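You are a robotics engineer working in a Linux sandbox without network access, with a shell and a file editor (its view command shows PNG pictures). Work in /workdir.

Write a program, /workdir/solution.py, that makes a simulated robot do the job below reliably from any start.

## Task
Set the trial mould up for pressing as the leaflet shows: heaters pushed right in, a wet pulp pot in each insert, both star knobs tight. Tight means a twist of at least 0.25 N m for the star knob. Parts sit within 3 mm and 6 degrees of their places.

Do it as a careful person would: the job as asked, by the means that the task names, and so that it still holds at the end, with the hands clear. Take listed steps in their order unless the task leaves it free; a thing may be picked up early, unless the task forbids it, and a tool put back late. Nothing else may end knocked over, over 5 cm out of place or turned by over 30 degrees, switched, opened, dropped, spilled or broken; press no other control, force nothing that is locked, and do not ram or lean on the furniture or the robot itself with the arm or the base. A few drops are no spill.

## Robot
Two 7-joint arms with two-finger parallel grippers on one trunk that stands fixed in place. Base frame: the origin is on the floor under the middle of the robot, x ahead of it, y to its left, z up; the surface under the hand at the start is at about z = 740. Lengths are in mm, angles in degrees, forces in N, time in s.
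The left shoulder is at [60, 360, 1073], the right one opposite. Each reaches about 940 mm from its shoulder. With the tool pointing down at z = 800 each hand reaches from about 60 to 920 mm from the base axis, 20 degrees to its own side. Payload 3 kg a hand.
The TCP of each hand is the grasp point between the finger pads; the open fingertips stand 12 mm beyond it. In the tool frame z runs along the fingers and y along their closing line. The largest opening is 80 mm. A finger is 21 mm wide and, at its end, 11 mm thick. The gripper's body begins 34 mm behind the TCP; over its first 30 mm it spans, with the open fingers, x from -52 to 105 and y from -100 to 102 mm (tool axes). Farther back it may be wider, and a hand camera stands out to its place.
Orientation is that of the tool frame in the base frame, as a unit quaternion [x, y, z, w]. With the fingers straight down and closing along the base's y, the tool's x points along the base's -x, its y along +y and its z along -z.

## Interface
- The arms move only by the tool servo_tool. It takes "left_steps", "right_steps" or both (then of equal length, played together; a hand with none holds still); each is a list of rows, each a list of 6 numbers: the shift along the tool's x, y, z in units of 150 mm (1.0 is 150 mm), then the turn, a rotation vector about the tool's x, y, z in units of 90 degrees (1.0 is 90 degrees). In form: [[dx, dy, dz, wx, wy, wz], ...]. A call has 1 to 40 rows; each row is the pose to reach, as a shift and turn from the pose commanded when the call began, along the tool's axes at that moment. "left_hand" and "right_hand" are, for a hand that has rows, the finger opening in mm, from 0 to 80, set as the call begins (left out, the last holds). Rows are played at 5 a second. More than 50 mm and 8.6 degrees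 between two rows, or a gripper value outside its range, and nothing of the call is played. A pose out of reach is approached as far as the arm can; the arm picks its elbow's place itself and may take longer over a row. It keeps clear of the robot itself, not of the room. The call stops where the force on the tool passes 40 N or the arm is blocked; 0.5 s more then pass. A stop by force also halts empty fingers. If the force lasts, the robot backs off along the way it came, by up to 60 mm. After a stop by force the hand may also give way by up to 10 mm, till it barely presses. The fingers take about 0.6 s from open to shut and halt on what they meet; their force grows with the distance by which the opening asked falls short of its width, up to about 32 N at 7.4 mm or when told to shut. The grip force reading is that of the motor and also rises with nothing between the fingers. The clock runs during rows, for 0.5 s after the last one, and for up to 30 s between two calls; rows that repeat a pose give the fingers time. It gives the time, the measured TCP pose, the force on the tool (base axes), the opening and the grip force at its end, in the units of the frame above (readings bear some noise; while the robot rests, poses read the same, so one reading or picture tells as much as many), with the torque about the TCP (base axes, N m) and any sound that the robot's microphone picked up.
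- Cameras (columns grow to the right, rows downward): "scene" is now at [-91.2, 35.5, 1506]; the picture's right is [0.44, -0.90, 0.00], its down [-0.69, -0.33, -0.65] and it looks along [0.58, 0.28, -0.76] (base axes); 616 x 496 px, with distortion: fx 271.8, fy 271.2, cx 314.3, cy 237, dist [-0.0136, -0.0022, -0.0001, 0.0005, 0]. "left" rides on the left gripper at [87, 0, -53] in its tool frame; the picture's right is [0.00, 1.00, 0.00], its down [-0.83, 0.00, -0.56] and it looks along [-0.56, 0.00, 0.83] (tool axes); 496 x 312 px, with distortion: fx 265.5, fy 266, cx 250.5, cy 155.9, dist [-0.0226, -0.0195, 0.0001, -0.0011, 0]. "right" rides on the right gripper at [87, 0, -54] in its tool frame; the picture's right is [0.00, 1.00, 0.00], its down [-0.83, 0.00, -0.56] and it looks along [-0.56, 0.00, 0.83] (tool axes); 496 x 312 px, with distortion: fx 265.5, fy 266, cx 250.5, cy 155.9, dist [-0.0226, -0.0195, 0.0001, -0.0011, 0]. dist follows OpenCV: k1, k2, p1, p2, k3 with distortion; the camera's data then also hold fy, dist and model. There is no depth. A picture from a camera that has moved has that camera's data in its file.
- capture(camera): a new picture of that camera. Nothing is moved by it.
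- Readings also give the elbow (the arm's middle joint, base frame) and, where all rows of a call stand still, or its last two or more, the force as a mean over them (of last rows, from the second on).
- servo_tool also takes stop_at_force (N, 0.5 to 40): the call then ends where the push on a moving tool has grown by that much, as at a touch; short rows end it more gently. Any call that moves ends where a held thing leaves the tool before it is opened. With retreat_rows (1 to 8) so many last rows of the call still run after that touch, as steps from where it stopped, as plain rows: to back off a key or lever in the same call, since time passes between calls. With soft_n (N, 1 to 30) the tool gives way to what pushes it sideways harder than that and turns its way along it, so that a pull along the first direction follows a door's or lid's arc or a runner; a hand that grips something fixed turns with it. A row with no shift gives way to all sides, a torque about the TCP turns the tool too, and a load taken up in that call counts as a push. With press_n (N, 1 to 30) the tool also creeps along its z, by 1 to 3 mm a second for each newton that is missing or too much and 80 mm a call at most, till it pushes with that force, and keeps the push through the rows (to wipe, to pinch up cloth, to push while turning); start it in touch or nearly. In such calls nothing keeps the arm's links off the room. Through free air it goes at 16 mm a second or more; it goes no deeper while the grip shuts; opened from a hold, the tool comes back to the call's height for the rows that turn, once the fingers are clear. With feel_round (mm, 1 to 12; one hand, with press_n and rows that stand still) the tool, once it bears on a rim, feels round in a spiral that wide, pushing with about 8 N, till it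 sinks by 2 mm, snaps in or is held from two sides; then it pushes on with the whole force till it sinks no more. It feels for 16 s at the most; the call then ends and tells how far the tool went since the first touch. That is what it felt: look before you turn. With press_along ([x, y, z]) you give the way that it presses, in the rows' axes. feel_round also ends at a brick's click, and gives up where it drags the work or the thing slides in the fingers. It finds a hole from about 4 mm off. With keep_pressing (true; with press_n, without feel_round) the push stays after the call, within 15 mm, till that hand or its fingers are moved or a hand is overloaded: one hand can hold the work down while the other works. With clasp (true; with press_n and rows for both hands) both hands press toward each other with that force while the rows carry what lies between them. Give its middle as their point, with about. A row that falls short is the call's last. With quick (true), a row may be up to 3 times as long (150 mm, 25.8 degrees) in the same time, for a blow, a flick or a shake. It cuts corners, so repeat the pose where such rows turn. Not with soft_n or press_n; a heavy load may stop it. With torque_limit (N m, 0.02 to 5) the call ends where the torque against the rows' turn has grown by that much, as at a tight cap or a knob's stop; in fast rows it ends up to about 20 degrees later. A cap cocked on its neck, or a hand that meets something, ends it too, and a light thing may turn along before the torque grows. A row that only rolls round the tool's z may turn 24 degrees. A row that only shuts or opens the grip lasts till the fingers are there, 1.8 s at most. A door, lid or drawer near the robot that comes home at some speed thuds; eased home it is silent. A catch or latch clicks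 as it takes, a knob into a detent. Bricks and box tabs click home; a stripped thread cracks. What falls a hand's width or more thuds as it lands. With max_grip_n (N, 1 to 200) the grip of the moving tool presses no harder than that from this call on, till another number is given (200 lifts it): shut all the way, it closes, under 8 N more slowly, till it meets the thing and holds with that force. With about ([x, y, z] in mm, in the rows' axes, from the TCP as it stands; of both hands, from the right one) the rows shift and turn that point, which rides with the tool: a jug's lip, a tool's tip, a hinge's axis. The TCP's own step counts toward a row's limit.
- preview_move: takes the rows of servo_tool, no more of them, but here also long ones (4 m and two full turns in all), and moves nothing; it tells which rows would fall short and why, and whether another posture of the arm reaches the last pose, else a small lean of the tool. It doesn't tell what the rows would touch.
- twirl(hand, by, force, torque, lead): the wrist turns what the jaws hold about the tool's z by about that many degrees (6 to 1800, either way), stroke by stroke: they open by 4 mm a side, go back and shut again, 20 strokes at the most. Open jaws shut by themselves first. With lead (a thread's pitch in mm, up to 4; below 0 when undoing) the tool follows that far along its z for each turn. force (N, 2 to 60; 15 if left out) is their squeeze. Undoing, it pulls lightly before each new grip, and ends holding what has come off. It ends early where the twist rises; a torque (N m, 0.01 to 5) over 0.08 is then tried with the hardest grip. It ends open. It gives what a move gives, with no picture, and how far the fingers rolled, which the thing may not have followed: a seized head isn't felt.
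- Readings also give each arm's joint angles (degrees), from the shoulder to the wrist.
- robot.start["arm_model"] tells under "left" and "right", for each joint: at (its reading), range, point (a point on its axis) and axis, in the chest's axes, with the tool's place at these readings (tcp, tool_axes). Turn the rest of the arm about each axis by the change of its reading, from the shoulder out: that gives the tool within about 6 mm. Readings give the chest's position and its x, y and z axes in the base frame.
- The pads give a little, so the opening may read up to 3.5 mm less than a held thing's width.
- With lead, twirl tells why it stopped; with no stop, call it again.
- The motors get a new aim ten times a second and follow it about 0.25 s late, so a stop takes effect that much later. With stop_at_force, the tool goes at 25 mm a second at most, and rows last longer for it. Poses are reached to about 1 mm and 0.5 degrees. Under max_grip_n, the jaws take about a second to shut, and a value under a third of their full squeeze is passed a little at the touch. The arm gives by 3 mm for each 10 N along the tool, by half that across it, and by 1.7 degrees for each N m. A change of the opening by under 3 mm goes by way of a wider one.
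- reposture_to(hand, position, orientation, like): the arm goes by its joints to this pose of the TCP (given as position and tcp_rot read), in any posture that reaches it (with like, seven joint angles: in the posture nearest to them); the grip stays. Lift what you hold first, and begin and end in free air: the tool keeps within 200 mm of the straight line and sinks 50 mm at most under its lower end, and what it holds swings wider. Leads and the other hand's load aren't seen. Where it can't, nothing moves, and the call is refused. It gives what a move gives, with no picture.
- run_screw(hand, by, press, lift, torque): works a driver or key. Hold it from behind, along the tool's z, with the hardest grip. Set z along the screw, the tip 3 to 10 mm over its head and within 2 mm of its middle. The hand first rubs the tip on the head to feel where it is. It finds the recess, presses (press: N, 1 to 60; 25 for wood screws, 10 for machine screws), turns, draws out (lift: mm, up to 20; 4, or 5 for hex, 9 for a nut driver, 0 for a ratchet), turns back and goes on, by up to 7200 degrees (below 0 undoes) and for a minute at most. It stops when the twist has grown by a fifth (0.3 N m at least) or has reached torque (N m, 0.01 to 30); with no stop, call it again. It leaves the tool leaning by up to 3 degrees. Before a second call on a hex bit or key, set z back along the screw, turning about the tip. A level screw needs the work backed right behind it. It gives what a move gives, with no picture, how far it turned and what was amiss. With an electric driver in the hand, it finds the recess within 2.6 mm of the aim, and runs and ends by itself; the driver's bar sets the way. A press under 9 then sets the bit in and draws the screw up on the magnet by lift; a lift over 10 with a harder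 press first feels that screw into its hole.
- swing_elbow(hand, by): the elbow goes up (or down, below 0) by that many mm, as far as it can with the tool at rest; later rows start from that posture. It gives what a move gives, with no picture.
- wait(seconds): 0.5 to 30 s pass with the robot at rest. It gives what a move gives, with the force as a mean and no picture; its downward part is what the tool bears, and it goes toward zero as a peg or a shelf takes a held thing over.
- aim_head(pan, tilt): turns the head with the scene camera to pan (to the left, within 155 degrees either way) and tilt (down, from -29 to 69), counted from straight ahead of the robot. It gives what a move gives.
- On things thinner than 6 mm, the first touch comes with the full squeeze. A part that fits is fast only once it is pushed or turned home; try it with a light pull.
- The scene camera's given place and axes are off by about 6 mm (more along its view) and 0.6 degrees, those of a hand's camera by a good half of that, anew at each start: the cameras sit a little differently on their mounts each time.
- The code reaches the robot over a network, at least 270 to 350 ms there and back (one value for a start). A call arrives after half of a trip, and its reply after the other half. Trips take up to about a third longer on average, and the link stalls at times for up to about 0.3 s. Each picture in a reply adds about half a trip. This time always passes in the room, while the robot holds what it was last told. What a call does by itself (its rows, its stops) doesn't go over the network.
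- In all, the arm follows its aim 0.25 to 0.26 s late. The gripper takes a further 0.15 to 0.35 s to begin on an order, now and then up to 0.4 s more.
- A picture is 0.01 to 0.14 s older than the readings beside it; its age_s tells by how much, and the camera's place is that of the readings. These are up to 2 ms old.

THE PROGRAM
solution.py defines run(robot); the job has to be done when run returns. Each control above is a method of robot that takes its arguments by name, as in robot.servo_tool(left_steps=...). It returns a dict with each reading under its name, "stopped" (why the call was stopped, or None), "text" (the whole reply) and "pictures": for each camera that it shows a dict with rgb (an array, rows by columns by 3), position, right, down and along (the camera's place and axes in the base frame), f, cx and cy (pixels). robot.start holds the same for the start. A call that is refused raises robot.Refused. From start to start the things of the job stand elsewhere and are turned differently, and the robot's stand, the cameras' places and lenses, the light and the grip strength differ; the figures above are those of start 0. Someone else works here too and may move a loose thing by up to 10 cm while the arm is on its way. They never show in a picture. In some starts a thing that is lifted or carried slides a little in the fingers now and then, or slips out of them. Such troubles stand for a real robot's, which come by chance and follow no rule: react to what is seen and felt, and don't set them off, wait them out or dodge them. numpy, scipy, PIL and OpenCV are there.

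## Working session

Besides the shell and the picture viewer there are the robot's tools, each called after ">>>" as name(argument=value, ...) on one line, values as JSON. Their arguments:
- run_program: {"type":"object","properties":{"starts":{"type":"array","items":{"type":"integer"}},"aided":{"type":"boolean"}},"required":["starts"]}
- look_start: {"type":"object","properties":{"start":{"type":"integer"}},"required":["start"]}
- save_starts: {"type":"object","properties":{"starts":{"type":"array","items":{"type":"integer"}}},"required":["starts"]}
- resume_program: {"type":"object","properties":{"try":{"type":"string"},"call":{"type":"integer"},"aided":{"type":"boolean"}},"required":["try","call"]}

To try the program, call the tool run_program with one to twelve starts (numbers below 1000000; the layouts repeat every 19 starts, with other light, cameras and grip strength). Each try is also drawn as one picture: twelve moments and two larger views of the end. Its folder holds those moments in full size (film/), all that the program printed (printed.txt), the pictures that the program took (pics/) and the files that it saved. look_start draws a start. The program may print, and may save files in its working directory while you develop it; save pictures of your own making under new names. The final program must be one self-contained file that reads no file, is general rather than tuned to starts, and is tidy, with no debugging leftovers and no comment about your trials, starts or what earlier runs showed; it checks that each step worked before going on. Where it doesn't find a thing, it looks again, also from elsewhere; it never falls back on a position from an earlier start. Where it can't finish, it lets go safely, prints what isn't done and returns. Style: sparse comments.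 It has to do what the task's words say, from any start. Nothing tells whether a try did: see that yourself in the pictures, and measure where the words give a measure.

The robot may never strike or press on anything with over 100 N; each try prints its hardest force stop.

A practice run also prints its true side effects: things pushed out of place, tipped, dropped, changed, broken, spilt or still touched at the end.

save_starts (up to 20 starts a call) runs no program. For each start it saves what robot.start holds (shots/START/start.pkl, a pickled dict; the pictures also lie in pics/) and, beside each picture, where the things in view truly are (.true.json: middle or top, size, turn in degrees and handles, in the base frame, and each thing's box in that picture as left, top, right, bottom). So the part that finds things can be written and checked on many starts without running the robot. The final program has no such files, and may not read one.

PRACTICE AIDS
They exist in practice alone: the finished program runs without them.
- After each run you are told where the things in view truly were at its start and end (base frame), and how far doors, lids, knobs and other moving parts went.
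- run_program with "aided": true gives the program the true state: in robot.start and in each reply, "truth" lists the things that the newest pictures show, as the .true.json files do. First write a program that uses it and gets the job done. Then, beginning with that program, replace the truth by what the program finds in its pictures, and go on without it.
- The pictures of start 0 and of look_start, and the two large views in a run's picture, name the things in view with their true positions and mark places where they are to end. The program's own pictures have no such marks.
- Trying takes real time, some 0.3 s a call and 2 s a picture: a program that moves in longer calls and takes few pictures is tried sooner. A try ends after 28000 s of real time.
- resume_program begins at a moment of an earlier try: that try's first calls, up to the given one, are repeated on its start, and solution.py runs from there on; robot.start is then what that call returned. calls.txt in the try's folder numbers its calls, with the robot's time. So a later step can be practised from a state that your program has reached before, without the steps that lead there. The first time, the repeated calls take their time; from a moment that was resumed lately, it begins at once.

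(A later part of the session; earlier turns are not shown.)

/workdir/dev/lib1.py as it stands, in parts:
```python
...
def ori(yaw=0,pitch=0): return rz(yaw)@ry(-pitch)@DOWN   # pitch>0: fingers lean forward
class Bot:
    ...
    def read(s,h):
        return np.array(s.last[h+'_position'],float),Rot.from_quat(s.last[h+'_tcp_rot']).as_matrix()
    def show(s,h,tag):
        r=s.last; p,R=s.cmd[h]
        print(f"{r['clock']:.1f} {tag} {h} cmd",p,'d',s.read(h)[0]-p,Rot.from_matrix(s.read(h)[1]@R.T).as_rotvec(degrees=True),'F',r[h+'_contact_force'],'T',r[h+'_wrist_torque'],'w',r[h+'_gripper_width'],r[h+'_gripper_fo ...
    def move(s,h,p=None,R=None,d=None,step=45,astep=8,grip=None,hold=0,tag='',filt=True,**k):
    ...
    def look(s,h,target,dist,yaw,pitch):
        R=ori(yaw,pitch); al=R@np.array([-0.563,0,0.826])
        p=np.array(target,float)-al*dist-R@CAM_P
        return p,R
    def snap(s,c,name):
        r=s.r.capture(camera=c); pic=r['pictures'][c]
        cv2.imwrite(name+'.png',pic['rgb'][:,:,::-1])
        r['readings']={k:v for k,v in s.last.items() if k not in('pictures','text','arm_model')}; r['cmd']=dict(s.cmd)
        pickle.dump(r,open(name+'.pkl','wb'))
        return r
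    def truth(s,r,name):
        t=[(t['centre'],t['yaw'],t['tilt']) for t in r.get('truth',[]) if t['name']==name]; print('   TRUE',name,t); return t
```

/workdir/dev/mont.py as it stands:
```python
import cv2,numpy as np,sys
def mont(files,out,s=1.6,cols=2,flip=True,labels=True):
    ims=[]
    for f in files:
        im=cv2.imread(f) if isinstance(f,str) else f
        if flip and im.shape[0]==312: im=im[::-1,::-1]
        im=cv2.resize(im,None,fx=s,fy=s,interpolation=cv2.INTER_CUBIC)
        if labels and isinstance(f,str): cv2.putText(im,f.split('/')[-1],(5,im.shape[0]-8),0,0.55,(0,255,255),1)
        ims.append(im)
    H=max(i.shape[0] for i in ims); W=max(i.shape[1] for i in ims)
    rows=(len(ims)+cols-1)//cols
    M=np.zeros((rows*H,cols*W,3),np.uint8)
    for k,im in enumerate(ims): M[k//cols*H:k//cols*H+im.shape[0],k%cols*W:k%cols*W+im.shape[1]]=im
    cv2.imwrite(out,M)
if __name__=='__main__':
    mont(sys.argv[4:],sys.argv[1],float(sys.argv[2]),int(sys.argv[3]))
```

```bash
cd /workdir; grep -E "TRUE|grip| in |push|sound|stopped" runs/007_start8/printed.txt | cut -c1-260
```

```text
14.5 grip sleeve right cmd [359.9 117.8 766. ] d [-0.6 -0.8  0. ] [0. 0. 0.] F [-0.6, -0.9, 0.4] T [-0.03, 0.0, 0.02] w 23.8 26.5 
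   TRUE stop sleeve [([543.0, -74.0, 758.0], -59.0, 0), ([359.0, 118.0, 792.0], -42.0, 0)]
20.6  right cmd [340. -20. 760.] d [0.4 0.1 5.6] [0. 0. 0.] F [-0.1, 0.3, -0.3] T [-0.04, 0.01, -0.02] w 23.8 26.7 ["stopped in row 4 (right hand): the force on the tool changed by as much as was asked; the commanded pose now lies on the row's line, as far alo
29.0 grip heater right cmd [ 360.  -108.7  764.2] d [-0.3 -0.2  0.4] [ 0.2  0.  -0.1] F [0.2, 1.3, -0.2] T [-0.02, 0.04, 0.05] w 16.9 27.1 
   TRUE cartridge heater [([396.0, -108.0, 824.0], -89.0, 90), ([396.0, -166.0, 764.0], -89.0, 90), ([397.0, -224.0, 764.0], -89.0, 90)]
   TRUE cartridge heater [([401.0, 165.0, 761.0], -90.0, 90), ([396.0, -166.0, 764.0], -89.0, 90), ([397.0, -224.0, 764.0], -89.0, 90)]
37.4 in right cmd [378. 164. 762.] d [-0.9  0.9  0.1] [ 0.  -0.3  0.1] F [0.0, -0.9, 2.6] T [0.0, -0.12, -0.05] w 16.9 26.6 
40.0 in right cmd [402. 164. 762.] d [-1.1  1.1  1. ] [ 0.  -0.5  0.2] F [-2.7, 1.5, 2.7] T [0.01, -0.07, 0.04] w 16.9 27.4 
42.9 in right cmd [432. 164. 762.] d [-1.9  2.4  2. ] [0.  0.2 0.1] F [-5.4, -1.7, 6.2] T [-0.02, 0.2, -0.04] w 16.9 26.9 
44.3 in right cmd [440. 164. 762.] d [-8.4 -0.4  2. ] [0.1 0.  0.2] F [-0.6, 0.3, 2.6] T [0.07, -0.04, 0.04] w 16.9 27.1 ["stopped in row 3 (right hand): the force on the tool changed by as much as was asked; the commanded pose now lies on the row's line, as f
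   TRUE cartridge heater [([467.0, 164.0, 764.0], -90.0, 91), ([396.0, -166.0, 764.0], -89.0, 90), ([397.0, -224.0, 764.0], -89.0, 90)]
47.2 push right cmd [439.6 163.6 764. ] d [-5.7  0.6 -0.3] [ 0.7 -0.3  0.6] F [-11.9, -4.4, 6.9] T [0.34, -0.17, 0.27] w 16.9 27.1 
   TRUE cartridge heater [([470.0, 164.0, 764.0], -90.0, 91), ([396.0, -166.0, 764.0], -89.0, 90), ([397.0, -224.0, 764.0], -89.0, 90)]
   TRUE cartridge heater [([471.0, 164.0, 764.0], -90.0, 90), ([396.0, -166.0, 764.0], -89.0, 90), ([397.0, -224.0, 764.0], -89.0, 90)]
57.2 push2 right cmd [433.3 164.3 762.8] d [-16.1  -0.5  -0.2] [-0.1  0.   0.3] F [-3.5, -1.6, 2.4] T [0.0, -0.03, -0.01] w 0.0 20.7 ["stopped in row 14 (right hand): the force on the tool changed by as much as was asked; the commanded pose now lies on the row
   TRUE cartridge heater [([477.0, 164.0, 764.0], -90.0, 90), ([396.0, -166.0, 764.0], -89.0, 90), ([397.0, -224.0, 764.0], -89.0, 90)]
66.7 grip heater right cmd [ 361.1 -166.2  764.2] d [0.5 1.5 0.8] [-0.2 -0.2  0. ] F [0.4, 0.5, 0.3] T [-0.02, 0.03, 0.02] w 17.0 26.8 
   TRUE cartridge heater [([477.0, 164.0, 764.0], -90.0, 90), ([396.0, -166.0, 825.0], -89.0, 90), ([397.0, -224.0, 764.0], -89.0, 90)]
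   TRUE cartridge heater [([477.0, 164.0, 764.0], -90.0, 90), ([402.0, 100.0, 761.0], -90.0, 90), ([397.0, -224.0, 764.0], -89.0, 90)]
74.9 in right cmd [378. 100. 762.] d [-7.2  0.2 -0.5] [0.1 0.1 0.1] F [-0.4, -0.6, -0.7] T [0.0, 0.03, -0.03] w 17.0 27.1 ["stopped in row 4 (right hand): the force on the tool changed by as much as was asked; the commanded pose now lies on the row's line, as 
   TRUE cartridge heater [([477.0, 164.0, 764.0], -90.0, 90), ([407.0, 100.0, 760.0], -90.0, 90), ([397.0, -224.0, 764.0], -89.0, 90)]
77.9 push right cmd [378.8 100.2 761.5] d [-6.5  0.6 -1. ] [-0.1  0.1  0.2] F [-17.5, -2.0, 2.9] T [0.0, -0.17, -0.23] w 17.1 27.2 
   TRUE cartridge heater [([477.0, 164.0, 764.0], -90.0, 90), ([407.0, 100.0, 760.0], -90.0, 90), ([397.0, -224.0, 764.0], -89.0, 90)]
   TRUE cartridge heater [([477.0, 164.0, 764.0], -90.0, 90), ([407.0, 100.0, 752.0], -90.0, 93), ([397.0, -224.0, 764.0], -89.0, 90)]
87.0 push2 right cmd [373.2  99.9 760.2] d [-24.7   0.5   0.9] [0.  0.2 0.2] F [-3.3, 0.5, 0.6] T [0.01, 0.03, 0.01] w 0.0 20.6 ["stopped in row 10 (right hand): the force on the tool changed by as much as was asked; the commanded pose now lies on the row's li
   TRUE cartridge heater [([477.0, 164.0, 764.0], -90.0, 90), ([407.0, 100.0, 751.0], -90.0, 93), ([397.0, -224.0, 764.0], -89.0, 90)]
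96.2 grip heater right cmd [ 361.7 -224.7  764. ] d [-0.8 -0.  -0.2] [0.1 0.1 0.1] F [0.5, 1.8, -0.2] T [0.01, -0.03, 0.01] w 17.1 27.1 
   TRUE cartridge heater [([477.0, 164.0, 764.0], -90.0, 90), ([407.0, 100.0, 751.0], -90.0, 93), ([397.0, -224.0, 824.0], -89.0, 90)]
   TRUE cartridge heater [([477.0, 164.0, 764.0], -90.0, 90), ([407.0, 100.0, 751.0], -90.0, 93), ([401.0, 37.0, 763.0], -90.0, 91)]
105.8 in right cmd [378.  36. 762.] d [-0.1  1.2 -0.5] [ 0.3 -0.3 -0.2] F [0.6, 0.2, 0.2] T [-0.01, -0.07, -0.06] w 17.1 26.2 
108.5 in right cmd [402.  36. 762.] d [0.9 0.3 0.7] [ 0.3 -0.2 -0.1] F [0.2, -0.5, 0.0] T [0.02, 0.0, -0.02] w 17.1 27.3 
111.4 in right cmd [432.  36. 762.] d [-1.3  0.3  1.5] [0.2 0.  0.1] F [-5.6, -1.8, 3.9] T [0.14, 0.01, 0.01] w 17.1 26.6 
112.8 in right cmd [440.  36. 762.] d [-6.2 -0.9  1.9] [ 0.7 -0.1  0.1] F [-0.2, -0.5, 3.0] T [0.27, -0.05, 0.04] w 17.4 27.1 ["stopped in row 3 (right hand): the force on the tool changed by as much as was asked; the commanded pose now lies on the row's line,
   TRUE cartridge heater [([477.0, 164.0, 764.0], -90.0, 90), ([407.0, 100.0, 751.0], -90.0, 93), ([468.0, 36.0, 764.0], -90.0, 90)]
115.7 push right cmd [441.8  35.1 763.9] d [-6.8  0.4  0.3] [ 1.  -0.5  0.9] F [-14.6, -5.2, 8.0] T [0.62, -0.39, 0.33] w 17.4 26.3 
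   TRUE cartridge heater [([477.0, 164.0, 764.0], -90.0, 90), ([407.0, 100.0, 751.0], -90.0, 93), ([471.0, 36.0, 764.0], -90.0, 90)]
   TRUE cartridge heater [([477.0, 164.0, 764.0], -90.0, 90), ([407.0, 100.0, 751.0], -90.0, 93), ([471.0, 36.0, 764.0], -90.0, 90)]
125.6 push2 right cmd [434.4  36.1 762.8] d [-16.1   0.2  -0.4] [-0.1  0.1 -0.2] F [-3.5, -1.7, 0.2] T [0.01, -0.04, 0.04] w 0.0 20.7 ["stopped in row 13 (right hand): the force on the tool changed by as much as was asked; the commanded pose now lies on the ro
   TRUE cartridge heater [([477.0, 164.0, 764.0], -90.0, 90), ([407.0, 100.0, 751.0], -90.0, 93), ([477.0, 36.0, 764.0], -90.0, 90)]
134.7 grip sensor right cmd [ 482.  -229.3  768.1] d [-0.1 -1.1  0. ] [0.1 0.  0. ] F [0.5, 0.2, 0.5] T [0.04, 0.0, 0.04] w 13.7 26.6 
   TRUE heat sensor [([482.0, -228.0, 839.0], -40.0, 1)]
   TRUE heat sensor [([468.0, 68.0, 815.0], -40.0, 0)]
144.9 sensor in right cmd [466.  68. 800.] d [ 0.9 -0.8  8.4] [0.1 0.  0. ] F [-1.0, -0.3, 0.4] T [0.01, -0.01, -0.04] w 13.7 27.2 ["stopped in row 10 (right hand): the force on the tool changed by as much as was asked; the commanded pose now lies on the row's
   TRUE heat sensor [([467.0, 68.0, 800.0], -40.0, 0)]
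148.3 sensor push right cmd [466.9  67.2 798.4] d [0.1 0.2 9.9] [0.1 0.  0. ] F [0.2, 0.0, 0.9] T [0.0, -0.01, 0.01] w 13.6 27.0 ["stopped in row 10 (right hand): the force on the tool changed by as much as was asked; the commanded pose now lies on the row's l
   TRUE heat sensor [([467.0, 68.0, 800.0], -40.0, 0)]
   TRUE heat sensor [([467.0, 68.0, 800.0], -40.0, 0)]
```

```bash
cd /workdir/runs/007_start8;  python3 ../../dev/mont.py ../../tmp/a.png 1.3 3 sleeve_held.png heater_held0.png heater_front0.png heater_push0.png heater_rel0.png heater_push20.png sensor_held.png sensor_above.png sensor_done.png
```

```text
(no output)
```

View /workdir/tmp/a.png

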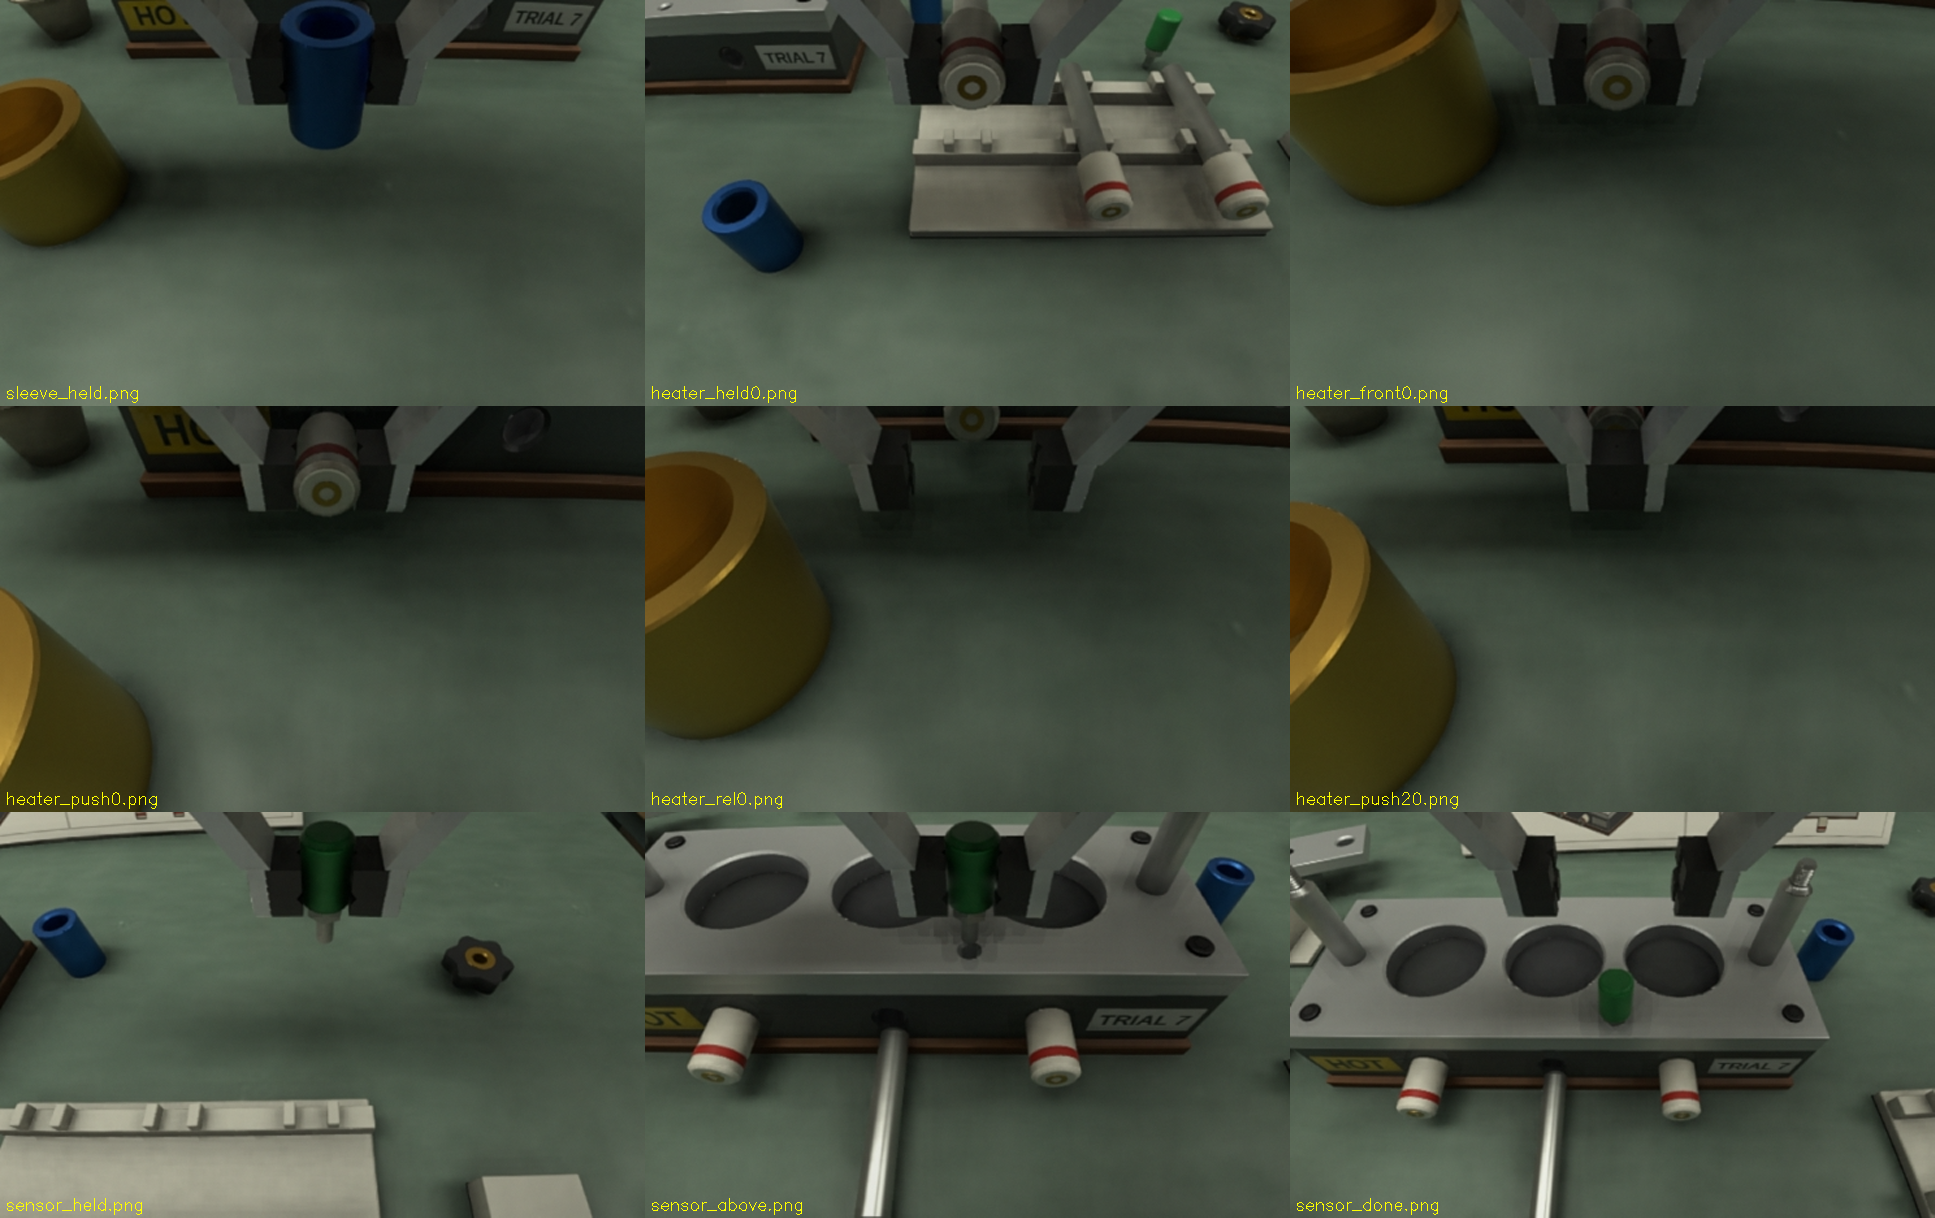

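```bash
cd /workdir; cat > dev/ex6.py <<'E'
def V(*a): return np.array(a,float)
def run(robot):
    b=Bot(robot); X,Y=505,100
    def see(h,name,what): b.truth(b.snap(h,name),what)
    b.move('right',[450,-500,1000],ori())
    h='left'
    b.move(h,[500,200,950],ori()); b.move(h,[450,228,900]); b.move(h,[400,228,900])
    for k,(x,y,off) in enumerate(((354,228,0),(324,374,2.5),(393,568,0))):
        c=V(x+off,y,780); t=V(X,Y+64*(k-1),818)
        b.move(h,c+[0,0,60],ori(0),grip=72); b.move(h,c,hold=1); b.move(h,grip=0,hold=4,tag='grip insert'); see(h,f'ins_grip{k}','cavity insert'); b.move(h,c+[0,0,120],hold=1)
        b.move(h,t+[0,0,82],ori(-90)); b.move(h,t+[0,off,20],hold=2); see(h,f'ins_above{k}','cavity insert')
        b.move(h,t+[0,off,-6],step=3,stop_at_force=8,tag='insert in'); see(h,f'ins_in{k}','cavity insert')
        b.move(h,d=V(0,0,-10),step=2,stop_at_force=20,tag='insert push')
        b.move(h,grip=66,hold=3); b.move(h,d=V(0,0,82)); see(h,f'ins_done{k}','cavity insert')
    for k,(x,y,f) in enumerate(((486,283,4),(396,370,8),(393,453,4))):
        c=V(x,y,778); t=V(X,Y+64*(k-1),826)
        b.move(h,c+[0,0,122],ori(-90),grip=64); b.move(h,c,hold=1); b.move(h,grip=0,hold=8,max_grip_n=f,tag='grip pot'); b.move(h,c+[0,0,122],hold=1); see(h,f'pot_grip{k}','wet pulp pot')
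        b.move(h,t+[0,0,74],ori(-90)); b.move(h,t+[0,0,40],hold=2); see(h,f'pot_above{k}','wet pulp pot')
        b.move(h,t+[0,0,-3],step=4,stop_at_force=3,tag='pot in'); see(h,f'pot_in{k}','wet pulp pot')
        b.move(h,grip=64,hold=5); b.move(h,d=V(0,0,70),max_grip_n=200); see(h,f'pot_done{k}','wet pulp pot')
    for k,(x,y) in enumerate(((360,118),(543,-74))):
        c=V(x,y,771); t=V(X,Y+110*(1-2*k),821)
        b.move(h,c+[0,0,129],ori(-90),grip=45); b.move(h,c,hold=1); b.move(h,grip=0,hold=4,tag='grip sleeve'); b.move(h,c+[0,0,129],hold=1)
        b.move(h,t+[0,0,79],ori(-90)); b.move(h,t+[0,0,62],hold=2); see(h,f'sl_above{k}','stop sleeve')
        b.move(h,t+[0,0,-4],step=4,stop_at_force=8,tag='sleeve in'); see(h,f'sl_in{k}','stop sleeve')
        b.move(h,grip=45,hold=3); b.move(h,d=V(0,0,80))
    c=V(615,397,783)
    b.move(h,c+[0,0,117],ori(-70),grip=70); see(h,'plate0','punch plate'); b.move(h,c,step=10,stop_at_force=5,hold=1); b.move(h,grip=0,hold=4,tag='grip plate'); see(h,'plate1','punch plate'); b.move(h,c+[0,0,125],hold=1,tag='lift plate'); see(h,'plate2','punch plate')
    t=V(X,Y,837)
    b.move(h,t+[0,0,70],ori(-90),step=30); b.move(h,t+[0,0,28],hold=2); see(h,'plate3','punch plate')
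    b.move(h,t+[0,0,-5],step=3,stop_at_force=10,tag='plate in'); see(h,'plate4','punch plate')
    b.move(h,d=V(0,0,-10),step=2,stop_at_force=20,tag='plate push'); see(h,'plate5','punch plate')
    b.move(h,grip=66,hold=3); b.move(h,d=V(0,0,100)); see(h,'plate6','punch plate')
    b.move(h,[450,500,1000],ori())
    h='right'
    b.move(h,[500,-320,900]); b.move(h,[520,-320,850])
    for k,(x,y,yaw) in enumerate(((533,-320,-107+120),(620,-208,94-60+30))):
        c=V(x,y,756); t=V(X,Y+110*(2*k-1),864)
        b.move(h,c+[0,0,60],ori(yaw),grip=55,hold=1); see(h,f'knob0{k}','star knob'); b.move(h,c,hold=1); b.move(h,grip=0,hold=4,tag='grip knob'); b.move(h,c+[0,0,130],hold=1); see(h,f'knob1{k}','star knob')
        b.move(h,t+[0,0,22],ori(90)); b.move(h,t+[0,0,6],hold=2); see(h,f'knob2{k}','star knob')
        b.move(h,t+[0,0,-12],step=2,stop_at_force=5,tag='knob on'); see(h,f'knob3{k}','star knob')
        for j in range(4):
            b.last=robot.twirl(hand=h,by=720,force=20,torque=0.4,lead=1.25); b.cmd[h]=b.read(h); b.show(h,'twirl'); print(b.last['text'][:400] if j==0 else ''); see(h,f'knob4{k}{j}','star knob')
            if b.last['stopped']: break
        b.move(h,grip=55,hold=2); b.move(h,d=V(0,0,60)); see(h,f'knob5{k}','star knob')
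    b.move(h,[450,-300,950],ori())
E
cat dev/lib1.py dev/ex6.py > solution.py
```

```text
(no output)
```

>>> run_program(starts=[8], aided=true)

```text
start 8: the program crashed; ended at 79 s after 41 calls; force stops 5, the hardest at 48 N; side effects: none; picture: runs/008_start8/film.png
truly, at the start (base frame, mm): cartridge heater middle [395.0, -108.0, 764.0], turned -89.0 degrees; cavity insert middle [354.0, 228.0, 760.0], turned 20.0 degrees; wet pulp pot middle [486.0, 283.0, 756.0], turned 177.0 degrees; cartridge heater middle [396.0, -166.0, 764.0], turned -89.0 degrees; cavity insert middle [324.0, 374.0, 760.0], turned 86.0 degrees; wet pulp pot middle [396.0, 370.0, 756.0], turned -96.0 degrees; cartridge heater middle [397.0, -224.0, 764.0], turned -89.0 degrees; cavity insert middle [393.0, 568.0, 760.0], turned -122.0 degrees; wet pulp pot middle [393.0, 453.0, 756.0], turned -107.0 degrees; heat sensor middle [482.0, -229.0, 759.0], turned -40.0 degrees; punch plate middle [615.0, 397.0, 763.0], turned -70.0 degrees; stop sleeve middle [543.0, -74.0, 758.0], turned -59.0 degrees; stop sleeve middle [360.0, 118.0, 758.0], turned -41.0 degrees; star knob middle [533.0, -320.0, 749.0], turned -107.0 degrees; star knob middle [620.0, -208.0, 749.0], turned 94.0 degrees; mould leaflet middle [790.0, 6.0, 873.0], turned -86.0 degrees
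truly, at the end (base frame, mm): cartridge heater middle [395.0, -108.0, 764.0], turned -89.0 degrees; cavity insert middle [357.0, 266.0, 760.0], turned 17.0 degrees; wet pulp pot middle [486.0, 283.0, 756.0], turned 177.0 degrees; cartridge heater middle [396.0, -166.0, 764.0], turned -89.0 degrees; cavity insert middle [356.0, 385.0, 760.0], turned 82.0 degrees; wet pulp pot middle [412.0, 365.0, 756.0], turned -95.0 degrees; cartridge heater middle [397.0, -224.0, 764.0], turned -89.0 degrees; cavity insert middle [393.0, 568.0, 760.0], turned -122.0 degrees; wet pulp pot middle [393.0, 453.0, 756.0], turned -107.0 degrees; heat sensor middle [482.0, -229.0, 759.0], turned -40.0 degrees; punch plate middle [615.0, 397.0, 763.0], turned -70.0 degrees; stop sleeve middle [543.0, -74.0, 758.0], turned -59.0 degrees; stop sleeve middle [360.0, 118.0, 758.0], turned -41.0 degrees; star knob middle [533.0, -320.0, 749.0], turned -107.0 degrees; star knob middle [620.0, -208.0, 749.0], turned 94.0 degrees; white sensor block middle [395.0, -310.0, 749.0], turned -90.0 degrees
 -0.1, 0.2] T [0.01, -0.17, -0.03] w 26.8 0.0 ['stops so far: 3, the hardest at 48 N', 'stopped in row 2 (left hand): the force on the tool passed its limit at 40 N (the readings are from after the stop); the commanded pose is now the mea']
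66.3  left cmd [393. 568. 780.] d [ 114.9 -466.6   22.8] [ -0.9  -0.6 -89.3] F [-3.1, 0.0, 2.9] T [0.01, 0.0, 0.08] w 21.3 0.0 ['stops so far: 4, the hardest at 48 N', 'stopped in row 2 (left hand): the force on the tool passed its limit at 41 N (the readings are from after the stop); the commanded pose is now the mea']
68.6 grip insert left cmd [507.9 101.4 802.8] d [-0.7  0.3 -0.2] [ -1.   -0.9 -89.3] F [-0.4, 0.8, -0.4] T [-0.01, -0.01, -0.01] w 0.3 18.9 ['stops so far: 4, the hardest at 48 N']
   TRUE cavity insert [([357.0, 266.0, 760.0], 17.0, 0), ([356.0, 385.0, 760.0], 82.0, 0), ([393.0, 568.0, 760.0], -122.0, 0)]
71.5  left cmd [393. 568. 900.] d [ 385.2 -397.   -41.5] [ -0.8   0.4 -89.8] F [-0.4, -0.5, 0.1] T [0.02, -0.02, -0.02] w 8.2 0.0 ['stops so far: 5, the hardest at 48 N', 'stopped in row 8 (left hand): the force on the tool passed its limit at 40 N (the readings are from after the stop); the commanded pose is now the mea']
74.8  left cmd [505. 164. 900.] d [264.4 280.6  -2.1] [ -0.7  -0.  -89.8] F [0.3, -0.5, 0.1] T [0.06, 0.0, 0.04] w 0.0 0.0 ['stops so far: 5, the hardest at 48 N']
78.0  left cmd [505. 164. 838.] d [-20.4 543.4  -0.9] [ -0.7  -0.2 -89.5] F [0.4, -0.3, 0.3] T [0.0, 0.0, -0.03] w 0.0 0.1 ['stops so far: 5, the hardest at 48 N']
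   TRUE cavity insert [([357.0, 266.0, 760.0], 17.0, 0), ([356.0, 385.0, 760.0], 82.0, 0), ([393.0, 568.0, 760.0], -122.0, 0)]
Traceback (most recent call last):
  File "solution.py", line 58, in run
    b.move(h,t+[0,off,-6],step=3,stop_at_force=8,tag='insert in'); see(h,f'ins_in{k}','cavity insert')
    ~~~~~~^^^^^^^^^^^^^^^^^^^^^^^^^^^^^^^^^^^^^^^^^^^^^^^^^^^^^^^
  File "solution.py", line 27, in move
    r=s.last=s.r.servo_tool(**{h+'_steps':rows},**k)
             ~~~~~~~~~~~~~~^^^^^^^^^^^^^^^^^^^^^^^^^
Refused: the rows must be a list of 1 to 40 entries
```

```bash
cd /workdir; grep -E "TRUE|grip| in |push|sound|stopped|twirl|lift| on " runs/008_start8/printed.txt | sed -e 's/the force on the tool changed.*//' -e 's/\.0\b//g' | cut -c1-330
```

```text
11.5 grip insert left cmd [353.9 227.9 780.1] d [-0.4 -0.2  0.3] [0. 0. 0.] F [0.6, -0.3, -0.8] T [-0.01, 0.02, 0.01] w 51.8 26.8 
   TRUE cavity insert [([353, 227, 760], 20, 0), ([324, 374, 760], 86, 0), ([393, 568, 760], -122, 0)]
14.4  left cmd [354. 228. 900.] d [-1.1 -1.4  0.7] [-0.1  0.   0. ] F [-0.6, -1.2, -0.7] T [-0.01, 0, 0.02] w 0 18.8 ['stopped in row 4 (left hand): the held thing left the tool; the commanded pose is now the measured one']
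   TRUE cavity insert [([357, 266, 760], 17, 0), ([324, 374, 760], 86, 0), ([393, 568, 760], -122, 0)]
22.5 insert in left cmd [505.  36. 812.] d [ 0.2  0.3 -1. ] [ 0.   0.  -0.2] F [0.4, 0.5, 0.2] T [0.01, -0.02, -0.02] w 0 18.8 
   TRUE cavity insert [([357, 266, 760], 17, 0), ([324, 374, 760], 86, 0), ([393, 568, 760], -122, 0)]
24.8 insert push left cmd [505.1  36.1 801.8] d [-1.7  0.3 -0. ] [-0.2 -0.  -0.2] F [-1.3, 0.7, 2.2] T [-0.09, 0.01, 0.01] w 0 18.3 
32.5  left cmd [504.7  36.1 883.7] d [ -2.4   0.9 -80.1] [-0.2  0.3 -0.5] F [-0.3, -0.1, 0] T [0.05, -0.02, 0] w 36.6 0 ['stops so far: 1, the hardest at 45 N', 'stopped in row 2 (left hand): the force on the tool passed its limit at 45 N (the readings are from after the stop); the commanded pose is now the mea']
   TRUE cavity insert [([357, 266, 760], 17, 0), ([324, 374, 760], 86, 0), ([393, 568, 760], -122, 0)]
42.2 grip insert left cmd [326.9 374.4 780.2] d [0.6 0.5 0.5] [ 0.   0.1 -0.5] F [0, -0.1, 0.8] T [0.01, -0.01, 0.04] w 51.5 27.1 ['stops so far: 1, the hardest at 45 N']
   TRUE cavity insert [([357, 266, 760], 17, 0), ([323, 375, 760], 85, 0), ([393, 568, 760], -122, 0)]
45.4  left cmd [326.5 374.  900. ] d [ 1.4 -1.7 -0.9] [ 0.   0.2 -0.7] F [0.3, 0.7, -0.6] T [0, 0, -0.01] w 0 20.8 ['heard: thud', 'stops so far: 1, the hardest at 45 N', 'stopped in row 4 (left hand): the held thing left the tool; the commanded pose is now the measured one']
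   TRUE cavity insert [([357, 266, 760], 17, 0), ([356, 385, 760], 82, 0), ([393, 568, 760], -122, 0)]
53.4 insert in left cmd [505.  102.5 812. ] d [-1.5  1.1  0.1] [-0.1  0.1 -0.6] F [-0.1, -0.4, -0.2] T [-0.04, -0.04, 0.02] w 0 21.3 ['stops so far: 1, the hardest at 45 N']
   TRUE cavity insert [([357, 266, 760], 17, 0), ([356, 385, 760], 82, 0), ([393, 568, 760], -122, 0)]
55.8 insert push left cmd [504.6 102.8 802. ] d [-0.3 -0.5 -0. ] [-0.1  0.1 -0.6] F [0.6, 0.8, 0.1] T [-0.02, 0.03, -0.01] w 0 21.2 ['stops so far: 1, the hardest at 45 N']
63.5  left cmd [504.6 102.7 884. ] d [ -1.6  -1.9 -81.8] [-0.3  0.2 -0.8] F [4.3, -0.3, -2.9] T [0.05, -0.19, -0.03] w 27.3 0 ['stops so far: 2, the hardest at 48 N', 'stopped in row 2 (left hand): the force on the tool passed its limit at 48 N (the readings are from after the stop); the commanded pose is now the mea']
   TRUE cavity insert [([357, 266, 760], 17, 0), ([356, 385, 760], 82, 0), ([393, 568, 760], -122, 0)]
65.2  left cmd [393. 568. 840.] d [ 111.  -466.   -36.5] [ -0.3  -1.3 -89.5] F [0.7, -0.1, 0.2] T [0.01, -0.17, -0.03] w 26.8 0 ['stops so far: 3, the hardest at 48 N', 'stopped in row 2 (left hand): the force on the tool passed its limit at 40 N (the readings are from after the stop); the commanded pose is now the mea']
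66.3  left cmd [393. 568. 780.] d [ 114.9 -466.6   22.8] [ -0.9  -0.6 -89.3] F [-3.1, 0, 2.9] T [0.01, 0, 0.08] w 21.3 0 ['stops so far: 4, the hardest at 48 N', 'stopped in row 2 (left hand): the force on the tool passed its limit at 41 N (the readings are from after the stop); the commanded pose is now the mea']
68.6 grip insert left cmd [507.9 101.4 802.8] d [-0.7  0.3 -0.2] [ -1.   -0.9 -89.3] F [-0.4, 0.8, -0.4] T [-0.01, -0.01, -0.01] w 0.3 18.9 ['stops so far: 4, the hardest at 48 N']
   TRUE cavity insert [([357, 266, 760], 17, 0), ([356, 385, 760], 82, 0), ([393, 568, 760], -122, 0)]
71.5  left cmd [393. 568. 900.] d [ 385.2 -397.   -41.5] [ -0.8   0.4 -89.8] F [-0.4, -0.5, 0.1] T [0.02, -0.02, -0.02] w 8.2 0 ['stops so far: 5, the hardest at 48 N', 'stopped in row 8 (left hand): the force on the tool passed its limit at 40 N (the readings are from after the stop); the commanded pose is now the mea']
   TRUE cavity insert [([357, 266, 760], 17, 0), ([356, 385, 760], 82, 0), ([393, 568, 760], -122, 0)]
  File "<frozen runpy>", line 203, in _run_module_as_main
  File "<frozen runpy>", line 88, in _run_code
  File "solution.py", line 58, in run
  File "solution.py", line 27, in move
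```

```bash
cd /workdir/runs/008_start8; python3 - <<'E'
import cv2,numpy as np
a=cv2.imread('ins_grip0.png')[::-1,::-1][:160,100:400]; b=cv2.imread('ins_grip1.png')[::-1,::-1][:160,100:400]
c=cv2.imread('../004_start8/base_top.png')[::-1,::-1][:100,70:220]; d=cv2.imread('../004_start8/pot_top.png')[::-1,::-1][:100,60:210]
f=lambda im,s:cv2.resize((255*(im/255)**.55).astype(np.uint8),None,fx=s,fy=s,interpolation=cv2.INTER_CUBIC)
cv2.imwrite('../../tmp/a.png',np.vstack([np.hstack([f(a,2.5),f(b,2.5)]),np.hstack([f(c,5),f(d,5)])]))
E
```

```text
(no output)
```

View /workdir/tmp/a.png

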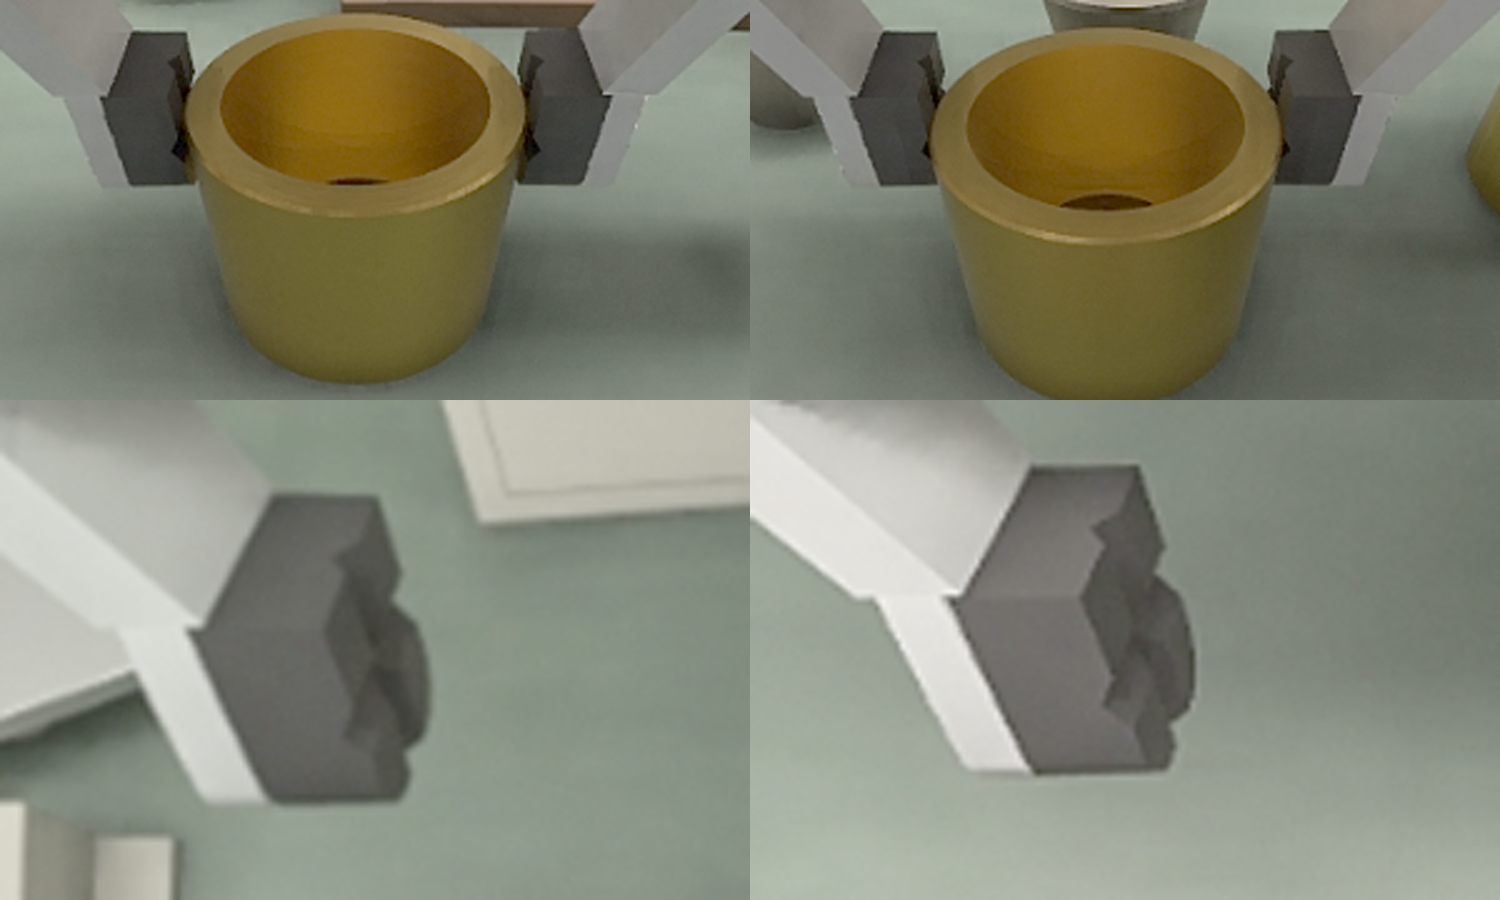

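```bash
cd /workdir; cat > dev/ex7.py <<'E'
def V(*a): return np.array(a,float)
def run(robot):
    b=Bot(robot); X,Y=505,100
    def see(h,name,what): return b.truth(b.snap(h,name),what)
    def near(t,c): return V(*min(t,key=lambda q:np.hypot(q[0][0]-c[0],q[0][1]-c[1]))[0])
    b.move('right',[450,-500,1000],ori())
    h='left'
    b.move(h,[500,300,950],ori()); 
    p,R=b.look('right',[500,300,1000],380,90,45); b.move('right',p,R,hold=2); b.snap('right','side0')
    b.move(h,[500,300,950],ori(-90),hold=2); b.snap('right','side1')
    b.move('right',[450,-500,1000],ori())
    b.move(h,[400,228,900],ori())
    c=V(354,228,760)
    for z in (768,772,775,778):
        b.move(h,[c[0],c[1],800],ori(0),grip=72); b.move(h,[c[0],c[1],z],hold=1); b.move(h,grip=0,hold=4,tag=f'grip insert {z}')
        b.move(h,d=V(0,0,12),step=4,hold=4,tag='lift'); see(h,f'ins{z}','cavity insert'); b.move(h,d=V(0,0,8),step=8,hold=6,tag='lift');  see(h,f'insb{z}','cavity insert')
        b.move(h,d=V(0,0,-22),step=4,stop_at_force=4); b.move(h,grip=72,hold=3); c=near(see(h,'x','cavity insert'),c)
    b.move(h,d=V(0,0,50))
    for k,(x,y,z,f) in enumerate(((486,283,772,4),(396,370,776,4),(393,453,780,4),(393,453,768,10),(393,453,768,200))):
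        c=V(x,y,z)
        b.move(h,c+[0,0,50],ori(-90),grip=64); b.move(h,c,hold=1); b.move(h,grip=0,hold=8,max_grip_n=f,tag=f'grip pot {z} {f}'); see(h,f'pot_a{k}','wet pulp pot'); b.move(h,d=V(0,0,12),step=4,hold=6,tag='lift'); see(h,f'pot_b{k}','wet pulp pot')
        b.move(h,d=V(0,0,-12),step=4,hold=1); b.move(h,grip=64,hold=6,tag='open'); b.move(h,d=V(0,0,50)); see(h,f'pot_c{k}','wet pulp pot')
E
cat dev/lib1.py dev/ex7.py > solution.py
```

```text
(no output)
```

>>> run_program(starts=[8], aided=true)

```text
start 8: the program ran to its end; ended at 168 s after 99 calls; force stops 0; side effects: none; picture: runs/009_start8/film.png
truly, at the start (base frame, mm): cartridge heater middle [395.0, -108.0, 764.0], turned -89.0 degrees; cavity insert middle [354.0, 228.0, 760.0], turned 20.0 degrees; wet pulp pot middle [486.0, 283.0, 756.0], turned 177.0 degrees; cartridge heater middle [396.0, -166.0, 764.0], turned -89.0 degrees; cavity insert middle [324.0, 374.0, 760.0], turned 86.0 degrees; wet pulp pot middle [396.0, 370.0, 756.0], turned -96.0 degrees; cartridge heater middle [397.0, -224.0, 764.0], turned -89.0 degrees; cavity insert middle [393.0, 568.0, 760.0], turned -122.0 degrees; wet pulp pot middle [393.0, 453.0, 756.0], turned -107.0 degrees; heat sensor middle [482.0, -229.0, 759.0], turned -40.0 degrees; punch plate middle [615.0, 397.0, 763.0], turned -70.0 degrees; stop sleeve middle [543.0, -74.0, 758.0], turned -59.0 degrees; stop sleeve middle [360.0, 118.0, 758.0], turned -41.0 degrees; star knob middle [533.0, -320.0, 749.0], turned -107.0 degrees; star knob middle [620.0, -208.0, 749.0], turned 94.0 degrees; mould leaflet middle [790.0, 6.0, 873.0], turned -86.0 degrees
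truly, at the end (base frame, mm): cartridge heater middle [395.0, -108.0, 764.0], turned -89.0 degrees; cavity insert middle [354.0, 225.0, 760.0], turned 20.0 degrees; wet pulp pot middle [485.0, 283.0, 756.0], turned 177.0 degrees; cartridge heater middle [396.0, -166.0, 764.0], turned -89.0 degrees; cavity insert middle [324.0, 374.0, 760.0], turned 86.0 degrees; wet pulp pot middle [395.0, 371.0, 756.0], turned -96.0 degrees; cartridge heater middle [397.0, -224.0, 764.0], turned -89.0 degrees; wet pulp pot middle [393.0, 453.0, 756.0], turned -106.0 degrees; heat sensor middle [482.0, -229.0, 759.0], turned -40.0 degrees; punch plate middle [615.0, 397.0, 763.0], turned -70.0 degrees; stop sleeve middle [543.0, -74.0, 758.0], turned -59.0 degrees; stop sleeve middle [360.0, 118.0, 758.0], turned -41.0 degrees; star knob middle [533.0, -320.0, 749.0], turned -107.0 degrees; star knob middle [620.0, -208.0, 749.0], turned 94.0 degrees; white plate rest middle [574.0, 413.0, 758.0], turned -91.0 degrees; white sensor block middle [395.0, -310.0, 749.0], turned -90.0 degrees
. 818.] d [ 0.2 -0.4  0.8] [ 0.1 -0.1 -0. ] F [-0.2, 0.3, -0.2] T [-0.01, 0.01, -0.01] w 64.6 0.1 
137.9  left cmd [393. 453. 768.] d [-0.9  0.4  2.2] [ 0.  -0.2 -0. ] F [-0.5, -1.3, -0.3] T [-0.01, -0.01, 0.0] w 64.6 0.1 
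142.0 grip pot 768 10 left cmd [393.  453.  768.1] d [-0.9  0.4  2.2] [ 0.1 -0.1 -0. ] F [0.8, -0.1, 1.3] T [0.04, 0.04, -0.02] w 45.9 7.9 
   TRUE wet pulp pot [([485.0, 283.0, 756.0], 177.0, 0), ([395.0, 371.0, 756.0], -96.0, 0), ([392.0, 453.0, 756.0], -106.0, 0)]
145.1 lift left cmd [393.  453.  780.1] d [-2.   0.1  0.7] [ 0.1 -0.1 -0. ] F [0.5, -0.3, -0.3] T [0.03, -0.02, 0.05] w 45.9 7.9 
   TRUE wet pulp pot [([485.0, 283.0, 756.0], 177.0, 0), ([395.0, 371.0, 756.0], -96.0, 0), ([392.0, 453.0, 768.0], -106.0, 0)]
147.3  left cmd [392.9 453.  768.1] d [ 0.7 -0.3  1.5] [-0.1 -0.1  0.2] F [-0.6, -0.3, 2.5] T [-0.01, 0.0, -0.01] w 45.9 7.7 
149.9 open left cmd [392.9 453.  768.2] d [-0.8  0.9 -0.4] [ 0.1 -0.1  0.2] F [1.1, 0.0, -0.1] T [0.0, 0.0, 0.02] w 64.2 0.1 
151.3  left cmd [392.9 453.  818.2] d [0.1 0.1 1. ] [-0.1 -0.1  0.2] F [0.7, -1.6, 0.9] T [0.02, 0.02, 0.02] w 64.2 0.1 
   TRUE wet pulp pot [([485.0, 283.0, 756.0], 177.0, 0), ([395.0, 371.0, 756.0], -96.0, 0), ([393.0, 453.0, 756.0], -106.0, 0)]
152.9  left cmd [393. 453. 818.] d [0.3 0.5 1. ] [-0.1 -0.1  0.2] F [0.0, -0.1, 0.8] T [0.0, 0.03, -0.04] w 64.2 0.2 
154.3  left cmd [393. 453. 768.] d [ 0.   0.  -0.4] [ 0.1 -0.1  0.2] F [0.7, 0.3, 0.1] T [0.0, 0.01, 0.0] w 64.2 0.1 
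157.3 grip pot 768 200 left cmd [393. 453. 768.] d [-0.1  0.  -0.3] [-0.1 -0.1  0.2] F [0.4, 0.1, -0.7] T [0.04, 0.0, 0.0] w 45.8 27.0 
   TRUE wet pulp pot [([485.0, 283.0, 756.0], 177.0, 0), ([395.0, 371.0, 756.0], -96.0, 0), ([393.0, 453.0, 756.0], -106.0, 0)]
160.5 lift left cmd [393. 453. 780.] d [1.7 0.3 1.1] [-0.1 -0.1  0.2] F [-0.5, -0.7, -0.8] T [-0.07, -0.01, -0.03] w 45.8 26.9 
   TRUE wet pulp pot [([485.0, 283.0, 756.0], 177.0, 0), ([395.0, 371.0, 756.0], -96.0, 0), ([393.0, 453.0, 768.0], -106.0, 0)]
162.7  left cmd [393.1 453.  768. ] d [-1.1  0.6  0.1] [0.  0.  0.2] F [-0.8, 0.6, 0.9] T [0.0, 0.01, -0.02] w 45.8 26.7 
165.4 open left cmd [393. 453. 768.] d [-1.   0.6  0.1] [0.  0.  0.2] F [-0.2, 0.0, -0.6] T [0.0, 0.01, 0.0] w 63.5 0.0 
166.8  left cmd [393. 453. 818.] d [-1.1 -0.9  0.3] [-0.1  0.1 -0. ] F [-1.2, -0.7, -0.6] T [0.03, 0.01, 0.03] w 63.5 0.1 
   TRUE wet pulp pot [([485.0, 283.0, 756.0], 177.0, 0), ([395.0, 371.0, 756.0], -96.0, 0), ([393.0, 453.0, 756.0], -106.0, 0)]
```

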